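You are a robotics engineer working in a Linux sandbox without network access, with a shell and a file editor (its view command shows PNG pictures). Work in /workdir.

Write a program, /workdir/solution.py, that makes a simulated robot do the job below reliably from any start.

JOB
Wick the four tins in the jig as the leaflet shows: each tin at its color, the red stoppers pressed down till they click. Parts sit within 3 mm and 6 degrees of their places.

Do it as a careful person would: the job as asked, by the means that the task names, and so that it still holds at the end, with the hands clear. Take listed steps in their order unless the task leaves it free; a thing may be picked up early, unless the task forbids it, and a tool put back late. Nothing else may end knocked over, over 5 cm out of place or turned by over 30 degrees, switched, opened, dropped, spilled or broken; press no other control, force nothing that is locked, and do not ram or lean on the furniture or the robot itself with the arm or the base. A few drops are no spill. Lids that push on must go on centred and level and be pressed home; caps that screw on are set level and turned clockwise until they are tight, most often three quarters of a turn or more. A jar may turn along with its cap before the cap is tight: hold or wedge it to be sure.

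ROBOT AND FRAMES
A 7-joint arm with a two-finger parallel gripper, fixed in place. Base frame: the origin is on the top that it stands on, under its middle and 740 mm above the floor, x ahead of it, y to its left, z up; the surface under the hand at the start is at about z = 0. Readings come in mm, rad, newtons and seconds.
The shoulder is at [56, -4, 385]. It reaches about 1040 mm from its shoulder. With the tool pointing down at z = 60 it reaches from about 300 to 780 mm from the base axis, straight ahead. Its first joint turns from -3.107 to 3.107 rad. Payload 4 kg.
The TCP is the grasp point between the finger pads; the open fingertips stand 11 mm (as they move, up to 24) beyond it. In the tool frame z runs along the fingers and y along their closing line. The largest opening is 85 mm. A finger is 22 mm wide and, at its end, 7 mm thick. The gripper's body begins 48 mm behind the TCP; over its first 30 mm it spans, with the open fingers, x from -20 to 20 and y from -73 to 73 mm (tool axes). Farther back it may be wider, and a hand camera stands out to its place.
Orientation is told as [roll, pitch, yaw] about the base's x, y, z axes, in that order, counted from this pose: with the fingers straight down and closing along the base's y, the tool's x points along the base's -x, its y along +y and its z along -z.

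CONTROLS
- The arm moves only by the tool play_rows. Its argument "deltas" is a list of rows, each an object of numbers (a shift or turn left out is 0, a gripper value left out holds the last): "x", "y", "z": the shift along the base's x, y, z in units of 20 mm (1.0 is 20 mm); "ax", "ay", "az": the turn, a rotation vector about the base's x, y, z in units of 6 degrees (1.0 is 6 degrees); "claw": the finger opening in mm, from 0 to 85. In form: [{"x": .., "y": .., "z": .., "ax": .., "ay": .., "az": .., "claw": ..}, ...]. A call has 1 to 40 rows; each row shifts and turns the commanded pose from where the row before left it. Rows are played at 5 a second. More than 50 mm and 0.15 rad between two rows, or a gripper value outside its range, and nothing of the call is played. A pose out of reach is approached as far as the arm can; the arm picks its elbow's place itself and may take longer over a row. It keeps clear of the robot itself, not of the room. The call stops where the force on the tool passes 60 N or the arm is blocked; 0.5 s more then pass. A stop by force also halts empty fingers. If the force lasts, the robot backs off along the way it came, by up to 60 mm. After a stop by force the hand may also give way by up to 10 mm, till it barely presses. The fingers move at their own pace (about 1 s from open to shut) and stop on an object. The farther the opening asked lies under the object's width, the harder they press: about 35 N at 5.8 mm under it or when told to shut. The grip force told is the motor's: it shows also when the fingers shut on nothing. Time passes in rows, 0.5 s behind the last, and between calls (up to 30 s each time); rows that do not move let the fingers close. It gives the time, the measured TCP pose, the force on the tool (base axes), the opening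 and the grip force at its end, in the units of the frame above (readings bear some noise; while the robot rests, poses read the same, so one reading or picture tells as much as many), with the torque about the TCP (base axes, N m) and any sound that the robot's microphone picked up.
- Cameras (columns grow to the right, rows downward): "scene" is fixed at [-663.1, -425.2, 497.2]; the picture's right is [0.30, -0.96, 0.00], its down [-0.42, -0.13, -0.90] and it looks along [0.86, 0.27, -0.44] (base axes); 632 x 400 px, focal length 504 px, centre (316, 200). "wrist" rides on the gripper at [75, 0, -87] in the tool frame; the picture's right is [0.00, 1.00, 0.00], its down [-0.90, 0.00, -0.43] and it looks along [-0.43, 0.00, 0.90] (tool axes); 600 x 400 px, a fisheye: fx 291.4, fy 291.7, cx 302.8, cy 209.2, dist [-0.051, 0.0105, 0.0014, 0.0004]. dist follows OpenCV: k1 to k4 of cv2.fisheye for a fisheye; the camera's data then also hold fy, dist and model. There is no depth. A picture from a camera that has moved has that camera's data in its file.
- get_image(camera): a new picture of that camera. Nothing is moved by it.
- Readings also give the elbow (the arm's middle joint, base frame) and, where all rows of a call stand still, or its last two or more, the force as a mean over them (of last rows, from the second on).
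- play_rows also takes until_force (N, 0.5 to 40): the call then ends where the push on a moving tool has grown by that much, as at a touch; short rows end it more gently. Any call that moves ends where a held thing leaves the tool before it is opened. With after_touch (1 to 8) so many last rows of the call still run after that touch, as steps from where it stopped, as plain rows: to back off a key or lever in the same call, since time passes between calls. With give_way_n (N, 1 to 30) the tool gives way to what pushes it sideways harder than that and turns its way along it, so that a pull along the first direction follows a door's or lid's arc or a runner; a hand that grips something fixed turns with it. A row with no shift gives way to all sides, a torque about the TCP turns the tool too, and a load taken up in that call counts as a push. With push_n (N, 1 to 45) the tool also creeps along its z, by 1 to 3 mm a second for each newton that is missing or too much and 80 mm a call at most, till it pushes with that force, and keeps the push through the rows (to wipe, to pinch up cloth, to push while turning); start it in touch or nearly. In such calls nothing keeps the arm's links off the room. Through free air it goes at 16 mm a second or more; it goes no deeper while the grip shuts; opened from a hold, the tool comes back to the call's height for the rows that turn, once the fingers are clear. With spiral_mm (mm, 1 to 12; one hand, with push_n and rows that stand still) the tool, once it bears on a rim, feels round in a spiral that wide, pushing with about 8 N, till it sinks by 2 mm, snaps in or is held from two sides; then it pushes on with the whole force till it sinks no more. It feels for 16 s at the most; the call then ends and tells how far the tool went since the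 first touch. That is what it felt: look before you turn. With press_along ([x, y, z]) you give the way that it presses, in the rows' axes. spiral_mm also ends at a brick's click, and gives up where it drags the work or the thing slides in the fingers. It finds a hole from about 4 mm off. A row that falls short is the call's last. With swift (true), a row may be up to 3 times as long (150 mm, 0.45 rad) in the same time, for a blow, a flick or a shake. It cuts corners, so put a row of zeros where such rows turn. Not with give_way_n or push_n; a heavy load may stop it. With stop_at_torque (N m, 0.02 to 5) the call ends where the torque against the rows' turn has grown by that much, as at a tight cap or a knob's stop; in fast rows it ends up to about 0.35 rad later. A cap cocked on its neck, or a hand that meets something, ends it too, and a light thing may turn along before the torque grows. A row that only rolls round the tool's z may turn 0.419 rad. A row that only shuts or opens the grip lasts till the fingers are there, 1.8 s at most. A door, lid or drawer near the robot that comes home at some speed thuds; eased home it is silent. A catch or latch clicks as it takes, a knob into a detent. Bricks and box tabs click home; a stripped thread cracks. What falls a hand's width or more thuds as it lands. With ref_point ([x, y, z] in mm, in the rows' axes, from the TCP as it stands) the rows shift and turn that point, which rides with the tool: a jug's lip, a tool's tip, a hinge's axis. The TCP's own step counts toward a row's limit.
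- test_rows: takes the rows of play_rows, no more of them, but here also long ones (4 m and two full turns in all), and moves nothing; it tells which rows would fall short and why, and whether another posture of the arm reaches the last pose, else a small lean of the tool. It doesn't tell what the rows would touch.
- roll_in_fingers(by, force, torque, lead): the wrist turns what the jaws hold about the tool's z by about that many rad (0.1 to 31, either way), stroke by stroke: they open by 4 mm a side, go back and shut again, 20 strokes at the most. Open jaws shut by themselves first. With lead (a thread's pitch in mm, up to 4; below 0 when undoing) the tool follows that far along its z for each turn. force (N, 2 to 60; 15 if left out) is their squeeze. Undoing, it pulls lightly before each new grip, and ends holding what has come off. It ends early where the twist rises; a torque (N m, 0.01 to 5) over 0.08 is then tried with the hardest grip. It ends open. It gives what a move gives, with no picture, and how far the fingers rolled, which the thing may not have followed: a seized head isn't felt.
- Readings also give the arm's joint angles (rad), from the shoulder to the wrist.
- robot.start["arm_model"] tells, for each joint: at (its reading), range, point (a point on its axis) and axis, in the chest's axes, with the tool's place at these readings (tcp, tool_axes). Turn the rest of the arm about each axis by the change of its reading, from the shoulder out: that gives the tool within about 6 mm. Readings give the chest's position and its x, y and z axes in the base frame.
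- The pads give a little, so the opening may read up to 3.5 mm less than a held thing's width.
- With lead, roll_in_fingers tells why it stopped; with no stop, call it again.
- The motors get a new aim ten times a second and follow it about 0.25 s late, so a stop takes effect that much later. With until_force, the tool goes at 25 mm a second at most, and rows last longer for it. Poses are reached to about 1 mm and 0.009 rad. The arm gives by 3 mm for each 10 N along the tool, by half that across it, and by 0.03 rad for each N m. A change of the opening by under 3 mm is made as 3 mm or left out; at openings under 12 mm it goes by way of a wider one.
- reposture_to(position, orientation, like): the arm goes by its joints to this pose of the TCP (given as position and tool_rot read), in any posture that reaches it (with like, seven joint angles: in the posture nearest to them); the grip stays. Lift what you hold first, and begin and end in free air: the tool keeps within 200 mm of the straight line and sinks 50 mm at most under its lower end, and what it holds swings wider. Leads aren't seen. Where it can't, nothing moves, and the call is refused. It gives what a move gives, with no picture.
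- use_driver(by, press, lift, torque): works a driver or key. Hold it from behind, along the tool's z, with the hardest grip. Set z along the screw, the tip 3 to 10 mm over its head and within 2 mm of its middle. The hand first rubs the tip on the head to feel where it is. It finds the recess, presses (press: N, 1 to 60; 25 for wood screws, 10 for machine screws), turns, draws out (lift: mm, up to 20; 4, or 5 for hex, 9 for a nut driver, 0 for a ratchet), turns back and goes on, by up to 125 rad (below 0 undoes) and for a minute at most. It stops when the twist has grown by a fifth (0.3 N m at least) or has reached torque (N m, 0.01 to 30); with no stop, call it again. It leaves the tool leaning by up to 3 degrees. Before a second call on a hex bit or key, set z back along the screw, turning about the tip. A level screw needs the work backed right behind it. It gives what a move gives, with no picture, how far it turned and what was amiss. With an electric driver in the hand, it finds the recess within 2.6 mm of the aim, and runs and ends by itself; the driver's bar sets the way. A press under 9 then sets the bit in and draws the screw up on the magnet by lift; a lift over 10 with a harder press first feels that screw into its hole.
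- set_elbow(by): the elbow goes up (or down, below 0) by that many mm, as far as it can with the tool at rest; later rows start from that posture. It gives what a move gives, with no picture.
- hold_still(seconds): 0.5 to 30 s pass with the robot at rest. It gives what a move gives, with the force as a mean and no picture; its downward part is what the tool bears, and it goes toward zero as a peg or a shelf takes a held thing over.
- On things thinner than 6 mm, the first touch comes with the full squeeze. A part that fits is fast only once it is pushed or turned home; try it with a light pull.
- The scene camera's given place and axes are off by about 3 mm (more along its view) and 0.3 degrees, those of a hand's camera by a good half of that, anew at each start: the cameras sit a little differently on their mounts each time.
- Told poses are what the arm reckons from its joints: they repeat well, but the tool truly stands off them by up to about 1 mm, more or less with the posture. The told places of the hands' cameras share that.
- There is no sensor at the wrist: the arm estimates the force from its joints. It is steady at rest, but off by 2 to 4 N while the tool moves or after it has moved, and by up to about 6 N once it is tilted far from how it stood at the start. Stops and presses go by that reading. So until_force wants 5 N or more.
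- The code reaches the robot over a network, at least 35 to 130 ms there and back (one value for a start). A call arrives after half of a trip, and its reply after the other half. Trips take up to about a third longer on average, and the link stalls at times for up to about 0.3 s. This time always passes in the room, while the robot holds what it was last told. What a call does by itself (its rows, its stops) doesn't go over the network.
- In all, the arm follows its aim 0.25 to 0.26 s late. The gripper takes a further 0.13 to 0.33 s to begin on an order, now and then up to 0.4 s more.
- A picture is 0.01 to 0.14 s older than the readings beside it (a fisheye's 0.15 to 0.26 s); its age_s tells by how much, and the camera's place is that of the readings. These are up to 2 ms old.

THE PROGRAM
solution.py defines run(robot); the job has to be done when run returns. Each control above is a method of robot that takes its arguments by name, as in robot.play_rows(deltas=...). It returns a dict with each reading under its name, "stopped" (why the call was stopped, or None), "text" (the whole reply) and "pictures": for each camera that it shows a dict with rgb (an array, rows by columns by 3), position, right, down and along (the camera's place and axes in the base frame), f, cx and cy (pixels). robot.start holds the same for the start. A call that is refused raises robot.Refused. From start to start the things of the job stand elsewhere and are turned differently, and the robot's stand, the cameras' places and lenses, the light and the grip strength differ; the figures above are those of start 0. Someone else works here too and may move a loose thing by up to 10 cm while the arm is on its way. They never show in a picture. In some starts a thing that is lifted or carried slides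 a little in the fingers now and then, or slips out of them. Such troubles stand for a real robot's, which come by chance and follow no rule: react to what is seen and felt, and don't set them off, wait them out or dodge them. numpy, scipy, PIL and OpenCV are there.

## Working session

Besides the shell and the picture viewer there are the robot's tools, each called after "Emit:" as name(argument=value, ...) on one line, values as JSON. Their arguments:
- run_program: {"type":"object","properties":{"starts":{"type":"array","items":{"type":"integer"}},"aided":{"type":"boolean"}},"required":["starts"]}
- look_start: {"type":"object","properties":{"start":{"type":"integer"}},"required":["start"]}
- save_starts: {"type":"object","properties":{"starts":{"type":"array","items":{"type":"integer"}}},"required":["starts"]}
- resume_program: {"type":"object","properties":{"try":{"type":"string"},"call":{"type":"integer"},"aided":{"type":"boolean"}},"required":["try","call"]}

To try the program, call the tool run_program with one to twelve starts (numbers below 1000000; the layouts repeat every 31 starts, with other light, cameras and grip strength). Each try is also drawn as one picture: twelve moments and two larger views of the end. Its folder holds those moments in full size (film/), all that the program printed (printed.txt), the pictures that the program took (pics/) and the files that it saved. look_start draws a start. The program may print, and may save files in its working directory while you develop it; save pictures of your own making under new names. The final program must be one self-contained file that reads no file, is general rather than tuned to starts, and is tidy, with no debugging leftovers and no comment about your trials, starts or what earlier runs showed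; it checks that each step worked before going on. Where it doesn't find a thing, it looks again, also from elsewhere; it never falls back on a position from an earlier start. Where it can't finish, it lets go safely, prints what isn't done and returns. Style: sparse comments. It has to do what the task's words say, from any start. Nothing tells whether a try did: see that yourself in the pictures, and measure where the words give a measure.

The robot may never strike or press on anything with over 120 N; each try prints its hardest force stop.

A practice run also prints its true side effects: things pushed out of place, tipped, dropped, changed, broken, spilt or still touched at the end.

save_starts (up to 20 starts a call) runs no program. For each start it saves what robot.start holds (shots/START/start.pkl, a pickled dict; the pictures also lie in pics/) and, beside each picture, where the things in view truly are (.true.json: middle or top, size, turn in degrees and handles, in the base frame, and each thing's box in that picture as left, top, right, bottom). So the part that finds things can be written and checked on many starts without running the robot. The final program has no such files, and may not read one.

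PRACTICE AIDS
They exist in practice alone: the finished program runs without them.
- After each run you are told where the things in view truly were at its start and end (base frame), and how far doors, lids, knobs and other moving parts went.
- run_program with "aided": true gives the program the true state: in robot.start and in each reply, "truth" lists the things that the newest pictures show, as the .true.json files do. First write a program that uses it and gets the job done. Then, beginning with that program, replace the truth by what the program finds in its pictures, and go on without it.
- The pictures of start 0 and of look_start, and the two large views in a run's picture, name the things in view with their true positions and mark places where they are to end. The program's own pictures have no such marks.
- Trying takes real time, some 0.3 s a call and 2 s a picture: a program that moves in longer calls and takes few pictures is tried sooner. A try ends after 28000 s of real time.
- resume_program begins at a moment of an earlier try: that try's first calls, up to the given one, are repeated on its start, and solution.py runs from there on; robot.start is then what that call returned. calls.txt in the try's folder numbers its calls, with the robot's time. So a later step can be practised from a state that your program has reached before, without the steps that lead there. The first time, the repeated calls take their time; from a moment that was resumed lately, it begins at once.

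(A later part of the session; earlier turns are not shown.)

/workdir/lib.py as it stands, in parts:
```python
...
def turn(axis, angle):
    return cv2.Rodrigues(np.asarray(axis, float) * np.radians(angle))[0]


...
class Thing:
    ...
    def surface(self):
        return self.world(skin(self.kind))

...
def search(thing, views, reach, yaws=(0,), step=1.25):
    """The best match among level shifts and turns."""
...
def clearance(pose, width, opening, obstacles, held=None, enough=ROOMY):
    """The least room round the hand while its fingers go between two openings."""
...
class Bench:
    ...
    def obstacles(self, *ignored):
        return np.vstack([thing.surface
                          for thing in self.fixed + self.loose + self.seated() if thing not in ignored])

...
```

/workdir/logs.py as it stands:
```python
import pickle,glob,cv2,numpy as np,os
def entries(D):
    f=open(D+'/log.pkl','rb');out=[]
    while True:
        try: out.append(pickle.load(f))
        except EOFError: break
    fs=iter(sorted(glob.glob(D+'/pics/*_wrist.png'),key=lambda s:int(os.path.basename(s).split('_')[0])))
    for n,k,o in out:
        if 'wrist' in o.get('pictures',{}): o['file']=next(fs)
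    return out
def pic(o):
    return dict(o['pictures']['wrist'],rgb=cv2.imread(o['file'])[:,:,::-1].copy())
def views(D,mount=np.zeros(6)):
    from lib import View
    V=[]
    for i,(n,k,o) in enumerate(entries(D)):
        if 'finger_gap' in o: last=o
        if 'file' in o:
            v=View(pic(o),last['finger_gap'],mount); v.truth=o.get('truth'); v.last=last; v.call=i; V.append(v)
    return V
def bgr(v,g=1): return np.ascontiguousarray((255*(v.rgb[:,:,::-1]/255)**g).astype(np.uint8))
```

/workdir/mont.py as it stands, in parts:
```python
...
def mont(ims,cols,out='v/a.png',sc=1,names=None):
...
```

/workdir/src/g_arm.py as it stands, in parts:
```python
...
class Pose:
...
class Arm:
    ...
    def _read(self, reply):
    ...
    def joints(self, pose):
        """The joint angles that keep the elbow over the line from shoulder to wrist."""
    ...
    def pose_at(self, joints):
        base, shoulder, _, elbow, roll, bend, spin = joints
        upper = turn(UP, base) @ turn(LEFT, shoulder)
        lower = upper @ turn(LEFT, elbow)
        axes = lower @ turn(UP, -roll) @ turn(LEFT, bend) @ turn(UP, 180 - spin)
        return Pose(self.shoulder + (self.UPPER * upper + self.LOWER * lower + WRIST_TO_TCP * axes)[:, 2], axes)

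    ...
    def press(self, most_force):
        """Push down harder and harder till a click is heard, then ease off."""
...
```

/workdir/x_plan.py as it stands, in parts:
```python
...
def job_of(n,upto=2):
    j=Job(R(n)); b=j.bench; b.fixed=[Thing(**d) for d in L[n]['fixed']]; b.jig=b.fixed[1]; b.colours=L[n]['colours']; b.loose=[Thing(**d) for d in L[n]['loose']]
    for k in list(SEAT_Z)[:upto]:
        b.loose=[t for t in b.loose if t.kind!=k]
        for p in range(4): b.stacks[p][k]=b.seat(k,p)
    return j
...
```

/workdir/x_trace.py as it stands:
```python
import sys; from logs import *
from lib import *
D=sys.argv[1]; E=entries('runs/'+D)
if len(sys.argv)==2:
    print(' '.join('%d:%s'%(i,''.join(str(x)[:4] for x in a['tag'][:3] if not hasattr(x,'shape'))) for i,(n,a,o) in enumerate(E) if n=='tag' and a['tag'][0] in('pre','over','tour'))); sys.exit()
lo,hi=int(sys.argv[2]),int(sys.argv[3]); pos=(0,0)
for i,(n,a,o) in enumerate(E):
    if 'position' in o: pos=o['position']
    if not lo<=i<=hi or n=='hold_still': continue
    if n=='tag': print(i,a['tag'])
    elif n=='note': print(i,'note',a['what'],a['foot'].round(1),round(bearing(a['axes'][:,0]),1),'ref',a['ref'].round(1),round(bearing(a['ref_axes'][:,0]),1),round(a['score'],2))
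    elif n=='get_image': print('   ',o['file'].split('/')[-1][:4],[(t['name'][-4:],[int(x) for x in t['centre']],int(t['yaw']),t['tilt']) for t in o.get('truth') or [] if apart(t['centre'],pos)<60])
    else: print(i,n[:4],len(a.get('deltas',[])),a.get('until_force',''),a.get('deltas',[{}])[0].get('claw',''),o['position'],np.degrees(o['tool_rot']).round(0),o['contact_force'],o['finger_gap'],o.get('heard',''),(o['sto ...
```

Emit:
run_program(starts=[19,30,20,22,11,4], aided=true)

```text
start 19: the program ran to its end; ended at 2100 s after 1417 calls; force stops 0; side effects: none; picture: runs/019_start19/film.png
truly, at the start (base frame, mm): teal tin middle [384.0, 484.0, 21.0], turned -161.0 degrees; waxed wick middle [337.0, 385.0, 37.0], turned 160.0 degrees; wick bar middle [335.0, -101.0, 6.0], turned 41.0 degrees; pink tin middle [325.0, 687.0, 21.0], turned -125.0 degrees; waxed wick middle [446.0, 406.0, 37.0], turned -136.0 degrees; wick bar middle [553.0, -22.0, 6.0], turned -81.0 degrees; yellow tin middle [478.0, 582.0, 21.0], turned 133.0 degrees; waxed wick middle [339.0, 281.0, 37.0], turned -122.0 degrees; wick bar middle [469.0, -9.0, 6.0], turned 22.0 degrees; blue tin middle [165.0, 556.0, 21.0], turned 112.0 degrees; waxed wick middle [341.0, 193.0, 37.0], turned 40.0 degrees; wick bar middle [152.0, 123.0, 6.0], turned -98.0 degrees; red wick stopper middle [341.0, 121.0, 7.0], turned 128.0 degrees; red wick stopper middle [238.0, 40.0, 7.0], turned -25.0 degrees; red wick stopper middle [453.0, 209.0, 7.0], turned 73.0 degrees; red wick stopper middle [367.0, 16.0, 7.0], turned -124.0 degrees
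truly, at the end (base frame, mm): teal tin middle [283.0, 395.0, 29.0], turned -169.0 degrees; wick bar middle [284.0, 125.0, 51.0], turned -180.0 degrees; pink tin middle [282.0, 305.0, 29.0], turned -82.0 degrees; wick bar middle [284.0, 304.0, 51.0], turned 0.0 degrees; yellow tin middle [283.0, 215.0, 29.0], turned 110.0 degrees; waxed wick middle [284.0, 396.0, 49.0], turned -112.0 degrees; wick bar middle [283.0, 215.0, 51.0], turned 179.0 degrees; blue tin middle [283.0, 125.0, 29.0], turned 63.0 degrees; wick bar middle [284.0, 396.0, 51.0], turned -180.0 degrees; red wick stopper middle [283.0, 215.0, 64.0], turned 142.0 degrees; red wick stopper middle [283.0, 305.0, 64.0], turned 51.0 degrees; red wick stopper middle [284.0, 396.0, 64.0], turned 8.0 degrees; red wick stopper middle [284.0, 125.0, 64.0], turned -107.0 degrees; wick rest middle [398.0, 275.0, 4.0], turned -90.0 degrees; leaflet middle [587.0, 260.0, 133.0], turned -90.0 degrees
  stock 16 / 16 min 0.43
  early bar [152. 123.   0.] 10 None
  aside bar tilt 28 -> 28 lean 0 low 1.5
Looking again: the arm stopped (stopped in row 4: the held thing left the tool; the commanded pose is now the measured one).
  aside tin tilt -8 -> -8 lean 0 low -13.0
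  stock 14 / 14 min 0.41 tin[260. 712.  21.] l0 bar[133. 318.   6.] l0
  exam tin[260. 711.  21.] l0 s0.68 [(0, 0.7)]
Looking again: the arm stopped (stopped in row 4: the held thing left the tool; the commanded pose is now the measured one).
  stock 12 / 12 min 0.39 bar[133. 319.   6.] l0 wick[339. 281.  37.] l0
Looking again: SABOTAGE wick.
  stock 12 / 12 min 0.41 bar[133. 319.   6.] l0 wick[387. 325.  44.] l0 wick[339. 281.  37.] l0
  exam wick[387. 325.  44.] l0 s0.64 [(0, 0.5)]
Looking again: the arm stopped (stopped in row 4: the held thing left the tool; the commanded pose is now the measured one).
  stock 10 / 10 min 0.39 bar[133. 319.   6.] l0 wick[389. 326.  44.] l0 wick[339. 281.  37.] l0
  exam wick[389. 326.  44.] l0 s0.64 [(0, 0.8)]
Looking again: the arm stopped (stopped in row 4: the held thing left the tool; the commanded pose is now the measured one).
  stock 9 / 10 min 0.44 bar[133. 319.   6.] l0 wick[388. 326.  44.] l0
  stock 10 / 10 min 0.51 bar[133. 319.   6.] l0 wick[388. 326.  44.] l0 wick[339. 281.  37.] l0
  exam wick[388. 326.  44.] l0 s0.66 [(0, 0.4)]
Looking again: the arm stopped (stopped in row 4: the held thing left the tool; the commanded pose is now the measured one).
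  stock 10 / 10 min 0.40 bar[133. 318.   6.] l0 wick[390. 327.  44.] l0 wick[339. 281.  37.] l0
  exam wick[391. 327.  44.] l0 s0.64 [(0, 1.0)]
  exam wick[338. 281.  37.] l0 s0.56 [(0, 0.9)]
  righting bar [-1.8 -0.7  0. ] 0 4
  bar dz 36.5 [0. 0.] tilt 7
  exam bar[133. 318.   6.] l0 s0.64 [(0, 0.6)]
Looking again: SABOTAGE bar.
  aside bar tilt 0 -> 0 lean 0 low -0.9
  stock 5 / 5 min 0.49 bar[133. 320.   6.] l0
  exam bar[132. 320.   6.] l0 s0.62 [(0, 0.6)]
Looking again: SABOTAGE stopper.
  stock 3 / 3 min 0.50 stopper[433. 189.   6.] l0
  exam stopper[433. 189.   8.] l89 s0.57 [(90, 1.1)]
  aside stopper tilt -4 -> 0 lean 90 low -0.7
  exam stopper[380. 526.   8.] l89 s0.60 [(90, 1.3)]
  aside stopper tilt 28 -> -51 lean 9 low 2.9
  exam stopper[380. 526.   7.] l0 s0.74 [(0, 0.5)]
All four tins are wicked.

start 30: the program ran to its end; ended at 1862 s after 1229 calls; force stops 0; side effects: none; picture: runs/019_start30/film.png
truly, at the start (base frame, mm): teal tin middle [435.0, 538.0, 21.0], turned 104.0 degrees; waxed wick middle [346.0, 543.0, 37.0], turned 31.0 degrees; wick bar middle [254.0, 68.0, 6.0], turned 152.0 degrees; pink tin middle [234.0, 689.0, 21.0], turned 14.0 degrees; waxed wick middle [452.0, 289.0, 37.0], turned 17.0 degrees; wick bar middle [146.0, 75.0, 6.0], turned 42.0 degrees; yellow tin middle [331.0, 684.0, 21.0], turned 73.0 degrees; waxed wick middle [359.0, 288.0, 37.0], turned 39.0 degrees; wick bar middle [481.0, -15.0, 6.0], turned -19.0 degrees; blue tin middle [74.0, 486.0, 21.0], turned -6.0 degrees; waxed wick middle [398.0, 250.0, 41.0], turned -90.0 degrees; wick bar middle [358.0, -4.0, 6.0], turned -149.0 degrees; red wick stopper middle [334.0, 114.0, 7.0], turned -49.0 degrees; red wick stopper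 middle [375.0, 139.0, 7.0], turned 124.0 degrees; red wick stopper middle [427.0, 170.0, 7.0], turned -149.0 degrees; red wick stopper middle [344.0, 195.0, 7.0], turned 168.0 degrees
truly, at the end (base frame, mm): teal tin middle [284.0, 445.0, 29.0], turned 112.0 degrees; wick bar middle [284.0, 265.0, 51.0], turned 180.0 degrees; pink tin middle [283.0, 355.0, 29.0], turned 0.0 degrees; waxed wick middle [285.0, 445.0, 49.0], turned 30.0 degrees; wick bar middle [284.0, 446.0, 51.0], turned 1.0 degrees; yellow tin middle [284.0, 265.0, 29.0], turned 50.0 degrees; wick bar middle [284.0, 174.0, 51.0], turned 0.0 degrees; blue tin middle [283.0, 175.0, 29.0], turned -54.0 degrees; wick bar middle [284.0, 354.0, 51.0], turned 0.0 degrees; red wick stopper middle [284.0, 355.0, 64.0], turned -8.0 degrees; red wick stopper middle [284.0, 175.0, 64.0], turned 131.0 degrees; red wick stopper middle [285.0, 445.0, 64.0], turned -99.0 degrees; red wick stopper middle [284.0, 265.0, 64.0], turned -180.0 degrees; wick rest middle [398.0, 325.0, 4.0], turned -90.0 degrees; leaflet middle [604.0, 318.0, 133.0], turned -90.0 degrees
z 6.3 [0. 0.] tilt -8
Looking again: SABOTAGE tin.
  aside tin tilt 0 -> 0 lean 0 low -0.3
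  stock 14 / 14 min 0.49 tin[223. 592.  21.] l0
  exam tin[223. 592.  21.] l0 s0.67 [(0, 2.1)]
Looking again: SABOTAGE wick.
  stock 9 / 10 min 0.49
  stock 10 / 10 min 0.55 wick[337. 287.  18.] l76
  exam wick[337. 287.  19.] l75 s0.54 [(76, 2.4)]
  aside wick tilt 0 -> 14 lean 89 low 1.6
  exam wick[136. 501.   6.] l96 s0.55 [(97, 1.7)]
  aside wick tilt -52 -> 44 lean 0 low -0.2
  exam wick[135. 504.  37.] l0 s0.63 [(0, 1.6)]
  at wick d2.3 s0.52
Looking again: SABOTAGE bar.
  aside bar tilt 0 -> 0 lean 0 low -2.6
  stock 7 / 7 min 0.49 bar[382.  27.   6.] l0
  exam bar[382.  28.   6.] l0 s0.63 [(0, 0.8)]
  aside bar tilt 32 -> 32 lean 0 low 0.9
  exam bar[382.  28.   6.] l0 s0.60 [(0, 1.2)]
  bar dz -2.7 [0. 0.] tilt 0
Looking again: SABOTAGE stopper.
  stock 3 / 3 min 0.51 stopper[453. 208.   6.] l0
  exam stopper[453. 207.   8.] l89 s0.62 [(90, 1.4)]
  refused 2 [ -5.  19.   0. 133. -86.  48. 144.] [ 93.  62.   0.  33.  19. 119.  32.] [446. 193. 315.] [125. 518. 315.]
  refused 1 [ -5.  19.   0. 133. -86.  48. 144.] [ 44.  40.   0.  83. -34.  83.  88.] [446. 193. 315.] [250. 415. 300.]
  refused 0 [ -5.  19.   0. 133. -86.  48. 144.] [ 19.  30.   0. 108. -60.  66. 116.] [446. 193. 315.] [358. 361. 329.]
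Looking again: the arm cannot get there (it found no way there; nothing moved).
  refused 2 [ -5.  19.   0. 133. -86.  48. 144.] [ 67.  65.   0.  53. -22.  93. -32.] [446. 193. 315.] [149. 512. 165.]
  refused 1 [ -5.  19.   0. 133. -86.  48. 144.] [ 31.  42.   0.  93. -54.  70.  56.] [446. 193. 315.] [328. 435. 279.]
  refused 0 [ -5.  19.   0. 133. -86.  48. 144.] [ 13.  30.   0. 113. -70.  59. 100.] [446. 193. 315.] [414. 336. 313.]
  stock 1 / 1 min 0.51 stopper[454. 207.   6.] l0
  exam stopper[454. 207.   8.] l89 s0.63 [(90, 2.0)]
  refused 2 [ -5.  19.   0. 134. -87.  48. 144.] [ 93.  62.   0.  33.  19. 119.  32.] [447. 193. 315.] [125. 518. 315.]
  refused 1 [ -5.  19.   0. 134. -87.  48. 144.] [ 44.  40.   0.  83. -34.  83.  88.] [447. 193. 315.] [249. 417. 300.]
  refused 0 [ -5.  19.   0. 134. -87.  48. 144.] [ 19.  29.   0. 108. -60.  65. 116.] [447. 193. 315.] [359. 363. 330.]
Looking again: the arm cannot get there (it found no way there; nothing moved).
  aside stopper tilt -52 -> 37 lean 0 low 4.0
  stock 1 / 1 min 0.63 stopper[135. 503.   6.] l0
  exam stopper[135. 502.   7.] l0 s0.75 [(0, 2.0)]
  top press True tilt 0
All four tins are wicked.

start 20: the program ran to its end; ended at 2314 s after 1504 calls; force stops 0; side effects: none; picture: runs/019_start20/film.png
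truly, at the start (base frame, mm): teal tin middle [422.0, 390.0, 21.0], turned -78.0 degrees; waxed wick middle [357.0, 383.0, 37.0], turned -118.0 degrees; wick bar middle [172.0, 68.0, 6.0], turned -173.0 degrees; pink tin middle [128.0, 553.0, 21.0], turned -70.0 degrees; waxed wick middle [337.0, 241.0, 37.0], turned -57.0 degrees; wick bar middle [136.0, -144.0, 6.0], turned 161.0 degrees; yellow tin middle [392.0, 523.0, 21.0], turned -26.0 degrees; waxed wick middle [459.0, 188.0, 37.0], turned -13.0 degrees; wick bar middle [320.0, -104.0, 6.0], turned 109.0 degrees; blue tin middle [241.0, 469.0, 21.0], turned -162.0 degrees; waxed wick middle [426.0, 108.0, 37.0], turned -164.0 degrees; wick bar middle [455.0, -110.0, 6.0], turned 121.0 degrees; red wick stopper middle [342.0, 152.0, 7.0], turned -114.0 degrees; red wick stopper middle [326.0, 5.0, 7.0], turned 111.0 degrees; red wick stopper middle [391.0, 73.0, 7.0], turned -107.0 degrees; red wick stopper middle [414.0, -3.0, 7.0], turned 77.0 degrees
truly, at the end (base frame, mm): teal tin middle [283.0, 346.0, 29.0], turned -61.0 degrees; waxed wick middle [283.0, 346.0, 49.0], turned 27.0 degrees; wick bar middle [283.0, 346.0, 51.0], turned -180.0 degrees; pink tin middle [283.0, 256.0, 29.0], turned -116.0 degrees; wick bar middle [282.0, 167.0, 51.0], turned 179.0 degrees; yellow tin middle [283.0, 165.0, 29.0], turned 5.0 degrees; wick bar middle [284.0, 257.0, 51.0], turned 180.0 degrees; blue tin middle [283.0, 75.0, 29.0], turned 142.0 degrees; wick bar middle [283.0, 76.0, 51.0], turned -180.0 degrees; red wick stopper middle [283.0, 346.0, 64.0], turned 19.0 degrees; red wick stopper middle [284.0, 256.0, 64.0], turned 172.0 degrees; red wick stopper middle [283.0, 76.0, 64.0], turned -103.0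 degrees; red wick stopper middle [283.0, 167.0, 64.0], turned 115.0 degrees; wick rest middle [400.0, 221.0, 4.0], turned -89.0 degrees; leaflet middle [587.0, 210.0, 133.0], turned -90.0 degrees
8
  at bar d0.5 s0.32
  aside bar tilt 28 -> 28 lean 0 low 0.3
Looking again: SABOTAGE tin.
  stock 13 / 15 min 0.46 tin[427. 390.  21.] l0 bar[133. 315.   6.] l0
  stock 15 / 15 min 0.44 tin[428. 390.  21.] l0 bar[133. 315.   6.] l0 tin[363. 387.  32.] l30 wick[332. 338.  17.] l81
  exam tin[363. 387.  32.] l30 s0.75 [(30, 0.6)]
  aside tin tilt 4 -> -26 lean 0 low 2.9
  exam tin[366. 493.  21.] l0 s0.73 [(0, 1.3)]
Looking again: the arm stopped (stopped in row 5: the held thing left the tool; the commanded pose is now the measured one).
  aside tin tilt 0 -> 0 lean 0 low -12.9
  stock 13 / 15 min 0.46 tin[427. 390.  21.] l0 bar[133. 315.   6.] l0
  stock 15 / 15 min 0.53 tin[434. 451.  21.] l0 tin[427. 390.  21.] l0 bar[133. 315.   6.] l0 wick[333. 338.  15.] l82
  exam tin[434. 451.  21.] l0 s0.65 [(0, 1.2)]
  at tin d6.6 s0.06
Looking again: the tin is no longer where it was.
  stock 13 / 14 min 0.46 tin[184. 503.  21.] l0 tin[427. 390.  21.] l0 bar[133. 315.   6.] l0
  stock 14 / 14 min 0.53 tin[184. 503.  21.] l0 tin[427. 390.  21.] l0 bar[133. 315.   6.] l0 wick[333. 338.  15.] l80
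  exam tin[184. 503.  21.] l0 s0.71 [(0, 0.9)]
  exam tin[428. 390.  21.] l0 s0.66 [(0, 1.0)]
  exam wick[333. 338.  16.] l81 s0.59 [(81, 2.1)]
  at wick d3.9 s0.22
  aside wick tilt 0 -> 0 lean 81 low 0.1
  exam wick[394. 449.   6.] l95 s0.58 [(97, 2.6)]
  refused 2 [ 32.  49.   0. 117.  69. -46. -17.] [78. 52.  0. 91. 56. 56. 46.] [394. 451. 165.] [376. 453. 165.]
  refused 1 [ 32.  49.   0. 117.  69. -46. -17.] [ 55.  51.   0. 104.  63.   5.  15.] [394. 451. 165.] [414. 459.  83.]
  aside wick tilt -52 -> 43 lean 0 low -1.8
  exam wick[393. 449.  38.] l0 s0.67 [(0, 1.5)]
Looking again: SABOTAGE wick.
  stock 9 / 9 min 0.48 bar[133. 315.   6.] l0 wick[382. 448.  37.] l0
  exam wick[382. 448.  37.] l0 s0.67 [(0, 1.0)]
Looking again: SABOTAGE bar.
  aside bar tilt 0 -> 0 lean 0 low -0.7
  stock 7 / 7 min 0.48 bar[ 365. -101.    6.] l0 bar[133. 315.   6.] l0
  exam bar[ 365. -101.    6.] l0 s0.66 [(0, 1.2)]
  post bar d2.2 s0.48
  exam bar[133. 315.   6.] l0 s0.64 [(0, 0.9)]
  top press True tilt 0
Looking again: SABOTAGE stopper.
  stock 1 / 1 min 0.51 stopper[153. 242.   6.] l0
  exam stopper[153. 241.   8.] l89 s0.64 [(90, 1.1)]
  aside stopper tilt 16 -> 0 lean 89 low 1.4
  exam stopper[145. 478.   8.] l89 s0.64 [(90, 1.2)]
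  aside stopper tilt 40 -> -49 lean 0 low 5.1
  exam stopper[146. 479.   7.] l0 s0.76 [(0, 1.2)]
  top press True tilt 0
All four tins are wicked.

start 22: the program ran to its end; ended at 2577 s after 1549 calls; force stops 0; side effects: none; picture: runs/019_start22/film.png
truly, at the start (base frame, mm): teal tin middle [365.0, 407.0, 21.0], turned 162.0 degrees; waxed wick middle [398.0, 300.0, 41.0], turned -90.0 degrees; wick bar middle [336.0, 226.0, 6.0], turned 91.0 degrees; pink tin middle [261.0, 566.0, 21.0], turned -73.0 degrees; waxed wick middle [398.0, 250.0, 41.0], turned -90.0 degrees; wick bar middle [503.0, -82.0, 6.0], turned -62.0 degrees; yellow tin middle [450.0, 538.0, 21.0], turned -63.0 degrees; waxed wick middle [454.0, 215.0, 37.0], turned 127.0 degrees; wick bar middle [137.0, -155.0, 6.0], turned -129.0 degrees; blue tin middle [236.0, 463.0, 21.0], turned -87.0 degrees; waxed wick middle [446.0, 147.0, 37.0], turned 61.0 degrees; wick bar middle [366.0, -182.0, 6.0], turned 172.0 degrees; red wick stopper middle [375.0, 76.0, 7.0], turned 118.0 degrees; red wick stopper middle [390.0, 8.0, 7.0], turned -156.0 degrees; red wick stopper middle [438.0, 63.0, 7.0], turned -67.0 degrees; red wick stopper middle [379.0, -34.0, 7.0], turned -146.0 degrees
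truly, at the end (base frame, mm): teal tin middle [283.0, 346.0, 29.0], turned 162.0 degrees; waxed wick middle [283.0, 256.0, 49.0], turned -101.0 degrees; wick bar middle [387.0, 247.0, 13.0], turned 104.0 degrees; pink tin middle [283.0, 255.0, 29.0], turned -99.0 degrees; waxed wick middle [283.0, 345.0, 49.0], turned -65.0 degrees; wick bar middle [283.0, 165.0, 51.0], turned 0.0 degrees; yellow tin middle [283.0, 166.0, 29.0], turned -87.0 degrees; waxed wick middle [283.0, 165.0, 49.0], turned 143.0 degrees; wick bar middle [283.0, 255.0, 51.0], turned 0.0 degrees; blue tin middle [283.0, 76.0, 29.0], turned -136.0 degrees; waxed wick middle [283.0, 75.0, 49.0], turned 60.0 degrees; wick bar middle [284.0, 74.0, 51.0], turned 180.0 degrees; red wick stopper middle [366.0, 128.0, 8.0], turned -139.0 degrees; red wick stopper middle [283.0, 165.0, 64.0], turned -127.0 degrees; red wick stopper middle [283.0, 256.0, 64.0], turned -23.0 degrees; red wick stopper middle [283.0, 75.0, 64.0], turned 155.0 degrees
  stock 16 / 16 min 0.44
Looking again: SABOTAGE tin.
  stock 15 / 15 min 0.45 tin[444. 503.  21.] l0
  exam tin[445. 503.  21.] l0 s0.71 [(0, 0.4)]
Looking again: SABOTAGE wick.
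  stock 11 / 12 min 0.45
  stock 12 / 12 min 0.50 wick[386. 160.   9.] l90
Looking again: the arm stopped (stopped in row 4: the held thing left the tool; the commanded pose is now the measured one).
  stock 11 / 12 min 0.45 wick[399. 301.  42.] l0
  stock 12 / 12 min 0.50 wick[399. 301.  42.] l0 wick[386. 160.  10.] l90
  exam wick[399. 301.  42.] l0 s0.72 [(0, 0.9)]
  exam wick[386. 160.  10.] l90 s0.63 [(91, 1.4)]
  at wick d0.8 s0.37
  aside wick tilt 7 -> 0 lean 90 low 0.5
  exam wick[395. 447.   6.] l95 s0.59 [(97, 1.9)]
  refused 2 [ 32.  49.   0. 118.  68. -46. -16.] [78. 52.  0. 91. 56. 55. 46.] [395. 449. 165.] [376. 452. 165.]
  refused 1 [ 32.  49.   0. 118.  68. -46. -16.] [ 55.  51.   0. 105.  62.   5.  15.] [395. 449. 165.] [412. 457.  83.]
  aside wick tilt -52 -> 43 lean 0 low -1.1
  exam wick[394. 447.  38.] l0 s0.67 [(0, 1.0)]
  righting bar [0.6 0.3 0.1] 5 0
  over bar d0.3 s0.29
  at bar d5.4 s0.08
Looking again: the bar is no longer where it was.
  stock 6 / 6 min 0.53 bar[ 218. -133.    6.] l0
Looking again: SABOTAGE bar.
  stock 5 / 6 min 0.54 bar[ 218. -133.    6.] l0
  stock 5 / 6 min 0.56 bar[ 218. -133.    6.] l0
  exam bar[ 218. -133.    6.] l0 s0.66 [(0, 0.3)]
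Looking again: no bar was found within reach.
  stock 4 / 5 min 0.66
  stock 4 / 5 min 0.69
Looking again: no bar was found within reach.
  stock 4 / 5 min 0.66
  stock 4 / 5 min 0.70
Looking again: no bar was found within reach.
  stock 4 / 5 min 0.66
  stock 4 / 5 min 0.70
Looking again: no bar was found within reach.
  stock 4 / 5 min 0.66
  stock 4 / 5 min 0.70
Looking again: no bar was found within reach.
  stock 4 / 5 min 0.66
  stock 4 / 5 min 0.69
Looking again: no bar was found within reach.
  stock 4 / 5 min 0.66
  stock 4 / 5 min 0.69
Looking again: SABOTAGE stopper.
  stock 4 / 5 min 0.48 stopper[366. 128.   6.] l0
  stock 4 / 5 min 0.51 stopper[366. 128.   6.] l0
  top press True tilt 4
  top press True tilt 0
Not done: bar at pocket 4, stopper at pocket 4

start 11: the program ran to its end; ended at 2397 s after 1544 calls; force stops 1, the hardest at 67 N; side effects: none; picture: runs/019_start11/film.png
truly, at the start (base frame, mm): teal tin middle [330.0, 424.0, 21.0], turned -86.0 degrees; waxed wick middle [409.0, 466.0, 37.0], turned -78.0 degrees; wick bar middle [471.0, -70.0, 6.0], turned 137.0 degrees; pink tin middle [171.0, 637.0, 21.0], turned 159.0 degrees; waxed wick middle [407.0, 267.0, 37.0], turned 111.0 degrees; wick bar middle [306.0, 18.0, 6.0], turned -146.0 degrees; yellow tin middle [370.0, 533.0, 21.0], turned -161.0 degrees; waxed wick middle [286.0, 260.0, 37.0], turned 41.0 degrees; wick bar middle [278.0, -127.0, 6.0], turned -157.0 degrees; blue tin middle [79.0, 494.0, 21.0], turned -128.0 degrees; waxed wick middle [316.0, 208.0, 37.0], turned -80.0 degrees; wick bar middle [150.0, -15.0, 6.0], turned 106.0 degrees; red wick stopper middle [341.0, 91.0, 7.0], turned -59.0 degrees; red wick stopper middle [215.0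, 15.0, 7.0], turned -164.0 degrees; red wick stopper middle [401.0, 112.0, 7.0], turned -90.0 degrees; red wick stopper middle [393.0, 48.0, 7.0], turned 174.0 degrees
truly, at the end (base frame, mm): teal tin middle [232.0, 395.0, 29.0], turned -71.0 degrees; waxed wick middle [232.0, 396.0, 49.0], turned -85.0 degrees; wick bar middle [232.0, 396.0, 51.0], turned 0.0 degrees; pink tin middle [232.0, 306.0, 29.0], turned 154.0 degrees; wick bar middle [233.0, 126.0, 51.0], turned -180.0 degrees; yellow tin middle [232.0, 215.0, 29.0], turned -85.0 degrees; wick bar middle [233.0, 216.0, 51.0], turned 180.0 degrees; blue tin middle [233.0, 126.0, 29.0], turned -151.0 degrees; wick bar middle [232.0, 307.0, 51.0], turned 180.0 degrees; red wick stopper middle [232.0, 396.0, 64.0], turned 83.0 degrees; red wick stopper middle [232.0, 306.0, 64.0], turned -98.0 degrees; red wick stopper middle [233.0, 216.0, 64.0], turned -62.0 degrees; red wick stopper middle [233.0, 126.0, 64.0], turned -97.0 degrees; wick rest middle [348.0, 275.0, 4.0], turned -90.0 degrees; leaflet middle [537.0, 260.0, 133.0], turned -90.0 degrees
 455. 340.] [207. 262. 240.]
  stock 16 / 16 min 0.42
  at tin d6.7 s0.08
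Looking again: the tin is no longer where it was.
  stock 16 / 16 min 0.39 tin[110. 435.  21.] l0
  exam tin[110. 436.  21.] l0 s0.73 [(0, 0.3)]
Looking again: SABOTAGE tin.
  stock 15 / 15 min 0.37 tin[334. 362.  21.] l0
  exam tin[335. 361.  25.] l168 s0.73 [(168, 1.0)]
  aside tin tilt -36 -> 32 lean 100 low -2.7
  exam tin[ 95. 529.  29.] l89 s0.75 [(90, 0.9)]
  aside tin tilt -52 -> 37 lean 0 low -1.8
  exam tin[ 97. 526.  21.] l0 s0.78 [(0, 0.3)]
Looking again: SABOTAGE wick.
  stock 11 / 12 min 0.41
  stock 12 / 12 min 0.49 wick[387. 333.   7.] l98
  exam wick[387. 333.   8.] l98 s0.51 [(100, 1.7)]
  aside wick tilt 0 -> 0 lean 98 low -2.9
  exam wick[330. 526.   6.] l95 s0.63 [(97, 0.7)]
  aside wick tilt -52 -> 43 lean 0 low -0.8
  exam wick[329. 528.  37.] l0 s0.65 [(0, 0.3)]
Looking again: SABOTAGE bar.
  stock 7 / 7 min 0.43 bar[ 497. -113.    6.] l0
  way [5, 6]
  exam bar[ 497. -112.    6.] l180 s0.69 []
Looking again: the arm stopped (the force on the tool passed its limit at 67 N (the readings are from after the stop); the commanded pose is now the measured one).
  aside bar tilt 36 -> -34 lean 110 low 0.7
  stock 4 / 5 min 0.66
  stock 5 / 5 min 0.59 bar[334. 524.   8.] l89
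  exam bar[334. 524.   8.] l89 s0.66 [(90, 0.5)]
  at bar d2.4 s0.56
  refused 2 [80. 61.  0. 63. 35. 74. 55.] [ 48.  45.   0. 115.  63. -31. -26.] [328. 528. 165.] [330. 517. 165.]
Looking again: the arm stopped (stopped in row 5: the held thing left the tool; the commanded pose is now the measured one).
  aside bar tilt 36 -> -43 lean 10 low 1.8
  stock 5 / 5 min 0.51 bar[328. 473.   6.] l0
  exam bar[328. 473.   6.] l179 s0.69 [(180, 0.7)]
  aside bar tilt 36 -> -34 lean 110 low 0.6
  exam bar[348. 493.   8.] l89 s0.63 [(90, 0.2)]
  refused 2 [76. 63.  0. 58. 31. 81. 48.] [ 44.  44.   0. 117.  66. -33. -25.] [343. 498. 165.] [344. 487. 165.]
  refused 1 [60. 54.  0. 87. 48. 24. 12.] [ 44.  44.   0. 117.  66. -33. -25.] [466. 515. 117.] [344. 487. 165.]
  aside bar tilt 36 -> -43 lean 10 low 0.3
  exam bar[344. 497.   6.] l0 s0.66 [(0, 0.5)]
Looking again: SABOTAGE stopper.
  stock 4 / 4 min 0.55 stopper[299. 141.   6.] l0
  exam stopper[299. 141.   8.] l89 s0.63 [(90, 1.6)]
  aside stopper tilt -4 -> -3 lean 89 low -0.4
  exam stopper[345. 497.   8.] l90 s0.63 [(90, 1.3)]
  aside stopper tilt -32 -> 38 lean 20 low 0.2
  exam stopper[342. 498.   7.] l0 s0.76 [(0, 0.9)]
All four tins are wicked.

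start 4: the program ran to its end; ended at 1671 s after 1107 calls; force stops 0; side effects: none; picture: runs/019_start4/film.png
truly, at the start (base frame, mm): teal tin middle [404.0, 505.0, 21.0], turned -115.0 degrees; waxed wick middle [362.0, 423.0, 37.0], turned 38.0 degrees; wick bar middle [140.0, 102.0, 6.0], turned 93.0 degrees; pink tin middle [177.0, 682.0, 21.0], turned -96.0 degrees; waxed wick middle [343.0, 289.0, 37.0], turned -110.0 degrees; wick bar middle [357.0, 96.0, 6.0], turned -8.0 degrees; yellow tin middle [450.0, 616.0, 21.0], turned -82.0 degrees; waxed wick middle [454.0, 277.0, 37.0], turned -105.0 degrees; wick bar middle [366.0, 1.0, 6.0], turned -4.0 degrees; blue tin middle [103.0, 454.0, 21.0], turned 56.0 degrees; waxed wick middle [440.0, 190.0, 37.0], turned 0.0 degrees; wick bar middle [301.0, -83.0, 6.0], turned 16.0 degrees; red wick stopper middle [396.0, 192.0, 7.0], turned 146.0 degrees; red wick stopper middle [369.0, 44.0, 7.0], turned 59.0 degrees; red wick stopper middle [412.0, 145.0, 7.0], turned 105.0 degrees; red wick stopper middle [426.0, 44.0, 7.0], turned -28.0 degrees
truly, at the end (base frame, mm): teal tin middle [283.0, 445.0, 29.0], turned -108.0 degrees; waxed wick middle [284.0, 445.0, 49.0], turned 51.0 degrees; wick bar middle [283.0, 445.0, 51.0], turned 0.0 degrees; pink tin middle [283.0, 355.0, 29.0], turned -126.0 degrees; wick bar middle [283.0, 175.0, 51.0], turned 0.0 degrees; yellow tin middle [283.0, 265.0, 29.0], turned -101.0 degrees; wick bar middle [284.0, 355.0, 51.0], turned 0.0 degrees; blue tin middle [283.0, 176.0, 29.0], turned 4.0 degrees; wick bar middle [283.0, 265.0, 51.0], turned 0.0 degrees; red wick stopper middle [284.0, 355.0, 64.0], turned 175.0 degrees; red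 wick stopper middle [283.0, 175.0, 64.0], turned 83.0 degrees; red wick stopper middle [284.0, 445.0, 64.0], turned -166.0 degrees; red wick stopper middle [283.0, 264.0, 64.0], turned 12.0 degrees; wick rest middle [398.0, 325.0, 4.0], turned -90.0 degrees; leaflet middle [587.0, 310.0, 133.0], turned -90.0 degrees
  stock 16 / 16 min 0.52
Looking again: SABOTAGE tin.
  aside tin tilt 0 -> 0 lean 0 low -0.3
  stock 14 / 14 min 0.52 tin[177. 607.  21.] l0
  exam tin[177. 608.  21.] l0 s0.71 [(0, 1.3)]
Looking again: SABOTAGE wick.
  stock 11 / 11 min 0.52 wick[337. 391.  37.] l0
  exam wick[338. 391.  37.] l0 s0.50 [(0, 0.9)]
  bar dz -2.6 [0. 0.] tilt 0
Looking again: SABOTAGE bar.
  stock 5 / 5 min 0.52 bar[174. 110.   6.] l0
  exam bar[174. 110.   6.] l179 s0.66 []
  aside bar tilt 20 -> 20 lean 179 low 0.1
  exam bar[133. 503.   6.] l179 s0.70 []
  aside bar tilt -36 -> 33 lean 109 low -0.0
  exam bar[131. 506.   8.] l89 s0.65 [(90, 0.5)]
  refused 2 [ 60.  43.   0. 123.  75. -39. -20.] [ 84.  72.   0.  37.   4. 107.   6.] [135. 499. 165.] [132. 512. 165.]
  aside bar tilt -44 -> 35 lean 9 low 0.2
  exam bar[133. 500.   6.] l0 s0.67 [(0, 0.1)]
Looking again: SABOTAGE stopper.
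  stock 4 / 4 min 0.55 stopper[366. 168.   6.] l0
  exam stopper[366. 167.   8.] l90 s0.63 [(90, 1.2)]
  aside stopper tilt 12 -> 12 lean 90 low 1.2
  exam stopper[133. 503.   8.] l89 s0.65 [(90, 1.4)]
  aside stopper tilt -52 -> 37 lean 0 low 3.9
  exam stopper[133. 503.   7.] l0 s0.77 [(0, 0.6)]
All four tins are wicked.
```

```bash
cd /workdir; cat > x_gap.py <<'E'
from logs import *; from lib import *
import glob,collections
G=collections.defaultdict(list)
for D in sorted(glob.glob('runs/01[2-489]*')):
    try: E=entries(D)
    except Exception: continue
    for i,(n,a,o) in enumerate(E):
        if n=='tag' and a['tag'][0]=='over': G[a['tag'][1]].append((E[i+1][2]['finger_gap'],E[i+1][2]['grip_force']))
        if 'passed its limit' in str(o.get('stopped')): print(D,i)
for k,v in G.items():
    v=np.array(v)
    for w in (v[v[:,0]<70],v[v[:,0]>=70]):
        if len(w): print(k,len(w),np.percentile(w,[0,2,50,98,100],axis=0).T.round(1).tolist())
E
python3 x_gap.py | tee o1; i=$(grep start11 o1 | cut -d' ' -f2); python3 x_trace.py 019_start11 $((i-14)) $((i+6)) | cut -c1-170; head -3 runs/019_start11/printed.txt
```

```text
runs/019_start11 1057
tin 156 [[57.5, 57.5, 58.2, 58.9, 58.9], [15.8, 16.1, 18.1, 21.1, 22.0]]
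wick 153 [[2.2, 2.2, 2.4, 2.6, 2.6], [24.7, 25.2, 31.9, 37.8, 37.9]]
bar 138 [[15.8, 15.8, 16.0, 16.1, 16.1], [16.7, 17.8, 21.5, 33.5, 33.9]]
bar 19 [[79.9, 79.9, 80.0, 81.1, 81.1], [18.1, 18.1, 20.4, 32.2, 36.1]]
stopper 150 [[12.7, 12.9, 13.7, 14.3, 14.5], [30.6, 30.8, 37.9, 44.0, 44.3]]
1043 play 2   [412.4, -44.9, 134.3] [ 0.  0. 65.] [0.9, -1.4, 0.1] 85.2  
    970_ []
1046 note exam [ 497.5 -112.3   12. ] 147.2 ref [ 497.2 -113.1    0. ] 146.9 0.69
1047 play 2   [413.2, -44.8, 165.2] [ 0.  0. 65.] [-0.1, -0.7, -2.1] 85.2  
1048 repo 0   [495.1, -116.7, 164.5] [  0. -36.  57.] [2.2, 1.0, -2.5] 85.2  
1049 play 2   [495.1, -116.4, 125.2] [  0. -36.  57.] [2.2, 0.6, -0.6] 85.2  
1050 play 22 12  [495.3, -116.5, 16.8] [  0. -36.  57.] [-0.3, -0.4, 0.2] 85.2  
1051 ('at', 'bar')
    977_ []
1054 note at [ 498.6 -111.4   12. ] 147.2 ref [ 497.5 -112.3   12. ] 147.2 0.6
1055 play 1  75.0 [495.3, -116.5, 17.3] [ -0. -36.  57.] [0.7, 0.1, -0.1] 80.0  
1056 play 10   [494.8, -116.6, 315.8] [ -0. -36.  57.] [1.9, -0.9, -2.8] 80.0  
1057 repo 0   [547.4, 71.5, 320.8] [ -3. -15. 137.] [0.2, -0.6, -1.2] 80.0  the force on the tool passed its limit a
1058 repo 0   [336.8, 522.5, 284.8] [  0.  34. -30.] [0.6, -1.8, -2.3] 80.0  
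1059 play 9   [337.0, 522.5, 37.8] [  0.  34. -30.] [0.6, -2.3, -0.4] 80.0  
1060 play 13 6  [337.2, 522.5, 18.4] [  0.  34. -30.] [0.0, -1.7, 0.5] 80.0  stopped in row 11: the force on the tool
1061 play 1  85.0 [337.2, 522.5, 18.3] [  0.  34. -30.] [0.0, -1.6, 0.3] 85.2  
1062 play 4   [336.5, 522.0, 129.1] [  0.  34. -30.] [-0.7, -1.8, -2.2] 85.2  
1063 play 2   [337.4, 522.1, 164.8] [  0.  34. -30.] [0.3, -1.2, -2.2] 85.2  
  refused 2 [90. 23.  0. 90.  0. 67. 90.] [ 64.  12.   0. 130.   6.  34. 131.] [ 62. 455. 340.] [207. 262. 240.]
  stock 16 / 16 min 0.42
  at tin d6.7 s0.08
```

```bash
cd /workdir && cat > x_hit.py <<'E'
from x_plan import *
D,i,n=sys.argv[1],int(sys.argv[2]),int(sys.argv[3])
E=entries('runs/'+D); j=job_of(n,2); arm=j.arm; S=E[0][2]; M=S['arm_model']
def fk(q):
    R=np.eye(3); t=np.zeros(3); P=[]
    for k in range(7):
        p=R@M['point'][k]+t; a=R@M['axis'][k]; P.append(p+S['chest position']); T=turn(a,np.degrees(q[k]-M['at'][k])); R=T@R; t=T@(t-p)+p
    return Pose(R@M['tcp']+t+S['chest position'],R@np.array(M['tool_axes']).T),P
a=np.array(E[i-1][2]['joint angles']); b=np.array(E[i][1]['like']); c=np.array(E[i][2]['joint angles'])
arm._read(E[i-1][2]); m=arm.joints(arm.pose)
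print(np.degrees([a,b,c]).round(),m.round(),E[i][1]['position'],E[i][2]['time_s']-E[i-1][2]['time_s']); print(E[i][2]['text'][:600])
obs=j.bench.obstacles(); lf=[t for t in j.bench.fixed if t.kind=='leaflet'][0]; print(lf.surface.min(0).round(),lf.surface.max(0).round())
for s in np.linspace(0,1,15):
    p,P=fk(a+(b-a)*s); q=arm.pose_at(m+(np.degrees(b)-m)*s)
    print('%.2f'%s,p.tcp.round(),round(clearance(p,80,80,obs,None,99)),q.tcp.round(),round(clearance(q,80,80,obs,None,99)))
E
python3 x_hit.py 019_start11 1057 11
```

```text
[[-35.  26.   6. 103. -43.  65. -58.]
 [ 46.  48.   0.  60. -33.  83. 112.]
 [  7.  35.  12.  76. -19.  80. -35.]] [-39.  26.   0. 103. -41.  63. -61.] [337.12681258446116, 522.3085699242733, 315.0] 3.7000000000000455
time_s: 1400.7
position: [547.4, 71.5, 320.8]
tool_rot: [-0.05, -0.262, 2.395]
contact_force: [0.2, -0.6, -1.2]
moment: [0.14, 0.13, 0.1]
finger_gap: 80.0
grip_force: 18.4
joint angles: [0.124, 0.611, 0.204, 1.325, -0.326, 1.4, -0.613]
elbow: [301.0, 24.9, 729.0]
chest position: [0.0, -0.1, 384.9]
chest axes: [[1.0, 0.0001, 0.0], [-0.0001, 1.0, 0.0], [0.0, 0.0, 1.0]]
hardest press of base, trunk or arm so far: 59 N
stops so far: 2, the hardest at 67 N
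stopped: the force on the tool passed its limit at 67 N (the readings are from after the stop); the commanded pose is now the measured one
[ 439.   50. -247.] [590. 470. 265.]
0.00 [ 495. -117.  315.] 99 [ 495. -117.  316.] 99
0.07 [515. -77. 317.] 99 [516. -77. 317.] 99
0.14 [532. -34. 318.] 87 [533. -35. 319.] 89
0.21 [545.  11. 318.] 58 [546.  10. 320.] 60
0.29 [553.  59. 319.] 36 [554.  58. 321.] 36
0.36 [555. 108. 319.] 33 [557. 107. 321.] 34
0.43 [553. 159. 320.] 26 [554. 157. 321.] 25
0.50 [544. 209. 320.] 21 [547. 208. 321.] 21
0.57 [531. 260. 320.] 22 [533. 259. 321.] 21
0.64 [511. 310. 319.] 29 [514. 308. 321.] 28
0.71 [487. 358. 319.] 39 [489. 357. 320.] 39
0.79 [456. 404. 318.] 55 [459. 403. 319.] 54
0.86 [421. 447. 317.] 70 [423. 446. 318.] 69
0.93 [381. 487. 316.] 96 [382. 486. 317.] 96
1.00 [336. 523. 315.] 99 [337. 522. 315.] 99
```

```bash
cd /workdir && cat > x_pr.py <<'E'
from logs import *
import glob,re,sys
for D in sorted(glob.glob('runs/'+sys.argv[1]+'*')):
    try: E=entries(D)
    except Exception: continue
    last=None
    for i,(n,a,o) in enumerate(E):
        m=re.search('hardest press.*: (.*)',o.get('text',''))
        if m and m[1]!=last: last=m[1]; print(D,i,n,last,o['position'],np.degrees(o['joint angles']).round(),(o['stopped'] or '')[:30])
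        elif n=='reposture_to' and o['stopped']: print(D,i,'stop',o['stopped'][:30])
E
python3 x_pr.py 01; python3 -c "
import cv2;from mont import mont
mont([cv2.imread('runs/019_start11/pics/000_scene.png')],1)"; ls runs/019_start11/film | head -20
```

```text
runs/011_start12 499 stop the arm was blocked (hand on s
runs/011_start12 501 reposture_to 43 N [520.8, 70.2, 167.7] [  0.  56.  -1.  70. -11.  82. -19.] the arm was blocked (hand on s
runs/011_start12 502 reposture_to 52 N [519.0, 70.6, 169.2] [  1.  56.  -1.  70. -11.  82. -19.] the arm was blocked (hand on s
runs/011_start12 503 stop the arm was blocked (hand on s
runs/013_start20 4 stop the arm was blocked (arm near 
runs/014_start20 4 stop the arm was blocked (arm near 
runs/014_start26 578 stop the held thing left the tool; 
runs/017_start11 1432 stop the arm was blocked; the comma
runs/017_start11 1561 reposture_to 109 N [506.7, 183.0, 321.2] [ 18.  39.   2.  69.  -8.  88. -72.] the arm was blocked (forearm o
runs/017_start20 4 stop the arm was blocked (forearm o
runs/019_start11 529 reposture_to 59 N [516.7, 194.2, 297.1] [ 17.  42.  -4.  67.  -4.  86. -59.] the arm was blocked; the comma
runs/019_start11 1057 stop the force on the tool passed i
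runs/019_start20 4 stop the arm was blocked (arm near 
00_0s.png
01_70s.png
02_122s.png
03_204s.png
04_323s.png
05_512s.png
06_859s.png
07_1068s.png
08_1321s.png
09_1639s.png
10_2030s.png
11_2397s.png
```

View /workdir/v/a.png

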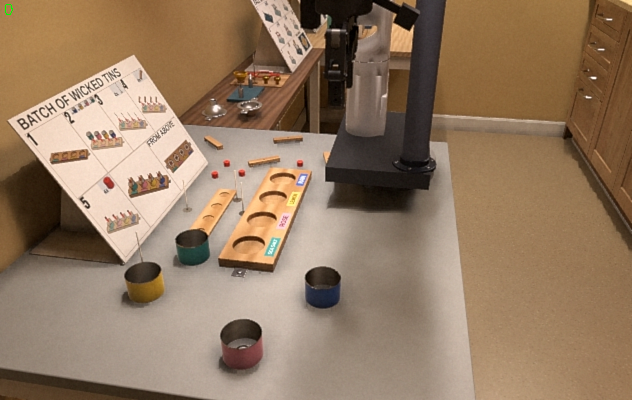

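```bash
cd /workdir; cat > x_hit2.py <<'E'
from x_plan import *
for D,i in (('011_start12',499),('011_start12',501),('013_start20',4),('017_start20',4),('019_start20',4),('014_start26',578),('017_start11',1432),('017_start11',1561),('019_start11',529),('019_start11',1057)):
    E=entries('runs/'+D); S=E[0][2]; M=S['arm_model']
    def fk(q):
        R=np.eye(3); t=np.zeros(3); P=[]
        for k in range(7):
            p=R@M['point'][k]+t; a=R@M['axis'][k]; P.append(p+S['chest position']); T=turn(a,np.degrees(q[k]-M['at'][k])); R=T@R; t=T@(t-p)+p
        return np.array(P)
    p=[o for n,a,o in E[:i] if 'joint angles' in o][-1]; n,a,o=E[i]
    print(D,i,o['stopped'][:70],'dt %.1f'%(o['time_s']-p['time_s']))
    for nm,pos,rot,q in (('from',p['position'],p['tool_rot'],p['joint angles']),('stop',o['position'],o['tool_rot'],o['joint angles']),('goal',a['position'],a['orientation'],a['like'])):
        print('  ',nm,np.round(pos).astype(int),np.degrees(rot).round().astype(int),np.degrees(q).round().astype(int),*(('elbow',fk(q)[3].astype(int),'wrist',fk(q)[5].astype(int),o['contact_force']) if nm=='stop' else ()))
E
python3 x_hit2.py
```

```text
011_start12 499 the arm was blocked (hand on something outside); the commanded pose is dt 3.6
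   from [282 220 165] [  0   0 180] [ 44  26   0 130   0  24 -45]
   stop [522  73 163] [  2 -29 156] [  2  56   0  70 -11  81 -21] elbow [409   6 618] wrist [662  21 432] [1.0, -0.2, -2.0]
   goal [536  46 165] [  0 -32 155] [ -2  59   0  64 -12  87 -19]
011_start12 501 the arm was blocked (hand on something outside); the commanded pose is dt 1.1
   from [522  72 165] [  0 -29 157] [  1  56  -1  71 -11  80 -20]
   stop [521  70 168] [  0 -30 157] [  0  56  -1  70 -11  82 -19] elbow [407  -2 621] wrist [661   9 436] [-0.5, 0.0, -1.3]
   goal [536  46 165] [  0 -32 155] [ -2  59   0  64 -12  87 -19]
013_start20 4 the arm was blocked (arm near the robot's body); the commanded pose is dt 1.6
   from [ 33 458 334] [0 0 0] [88 24 -7 89  3 66 84]
   stop [ 36 458 333] [ 0  0 -2] [88 24 -7 89  3 66 83] elbow [ 71 172 768] wrist [ 35 458 643] [2.2, 0.5, -0.3]
   goal [330 189 300] [ 0  8 60] [  38   16    0  110    3   62 -160]
017_start20 4 the arm was blocked (forearm on the robot's body); the commanded pose  dt 2.5
   from [ 33 458 334] [0 0 0] [88 24 -7 89  3 66 84]
   stop [ 45 456 332] [ 0  0 -7] [88 24 -6 90  3 66 78] elbow [ 72 170 769] wrist [ 45 456 641] [2.1, 2.5, 1.3]
   goal [330 189 300] [ 0  8 60] [  38   16    0  110    3   62 -160]
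019_start20 4 the arm was blocked (arm near the robot's body); the commanded pose is dt 1.8
   from [ 33 458 334] [0 0 0] [88 24 -7 89  3 66 84]
   stop [ 35 458 333] [ 0  0 -1] [88 24 -7 89  3 66 83] elbow [ 71 172 768] wrist [ 35 458 643] [1.2, 1.4, -1.8]
   goal [330 189 300] [ 0  8 60] [  38   16    0  110    3   62 -160]
014_start26 578 the held thing left the tool; the commanded pose is now the measured o dt 1.7
   from [405 -58 165] [  0   0 173] [ -9  29   1 123  -1  28   3]
   stop [374  27 164] [   0    0 -173] [  5  27   0 130   1  24   2] elbow [247  10 761] wrist [373  27 473] [1.9, 0.0, -1.6]
   goal [284 125 165] [   0    0 -150] [ 29  22   0 140   0  18   1]
017_start11 1432 the arm was blocked; the commanded pose is now the measured one dt 3.6
   from [ 241 -176  285] [ 0  0 90] [-43   3   1 130   0  48 -46]
   stop [525 213 285] [ 10 -11 131] [ 18  43  -5  67  -3  83 -70] elbow [336  83 691] wrist [605 205 584] [2.3, -1.2, -1.0]
   goal [410 589 285] [  0   0 160] [ 59  62   0  26   0  92 -79]
017_start11 1561 the arm was blocked (forearm on something outside); the commanded pose dt 4.4
   from [ 241 -176  285] [ 0  0 90] [-41   2   3 130   0  48 -45]
   stop [507 183 321] [ 13 -11 123] [ 18  39   2  69  -8  88 -72] elbow [311  77 713] wrist [595 169 617] [1.9, 1.2, -0.4]
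   goal [410 589 285] [  0   0 160] [ 59  62   0  26   0  92 -79]
019_start11 529 the arm was blocked; the commanded pose is now the measured one dt 2.9
   from [410 589 285] [  0   0 160] [ 59  62  -1  26   1  92 -80]
   stop [517 194 297] [ 10 -14 139] [ 17  42  -4  67  -4  86 -59] elbow [331  77 696] wrist [607 188 592] [-0.8, -0.5, 0.8]
   goal [ 241 -177  285] [ 0  0 90] [-44   3   0 129   0  48 -46]
019_start11 1057 the force on the tool passed its limit at 67 N (the readings are from  dt 3.7
   from [ 495 -117  316] [  0 -36  57] [-35  26   6 103 -43  65 -58]
   stop [547  72 321] [ -3 -15 137] [  7  35  12  76 -19  80 -35] elbow [301  24 728] wrist [595   5 619] [0.2, -0.6, -1.2]
   goal [337 522 315] [  0  34 -30] [ 46  48   0  60 -33  83 112]
```

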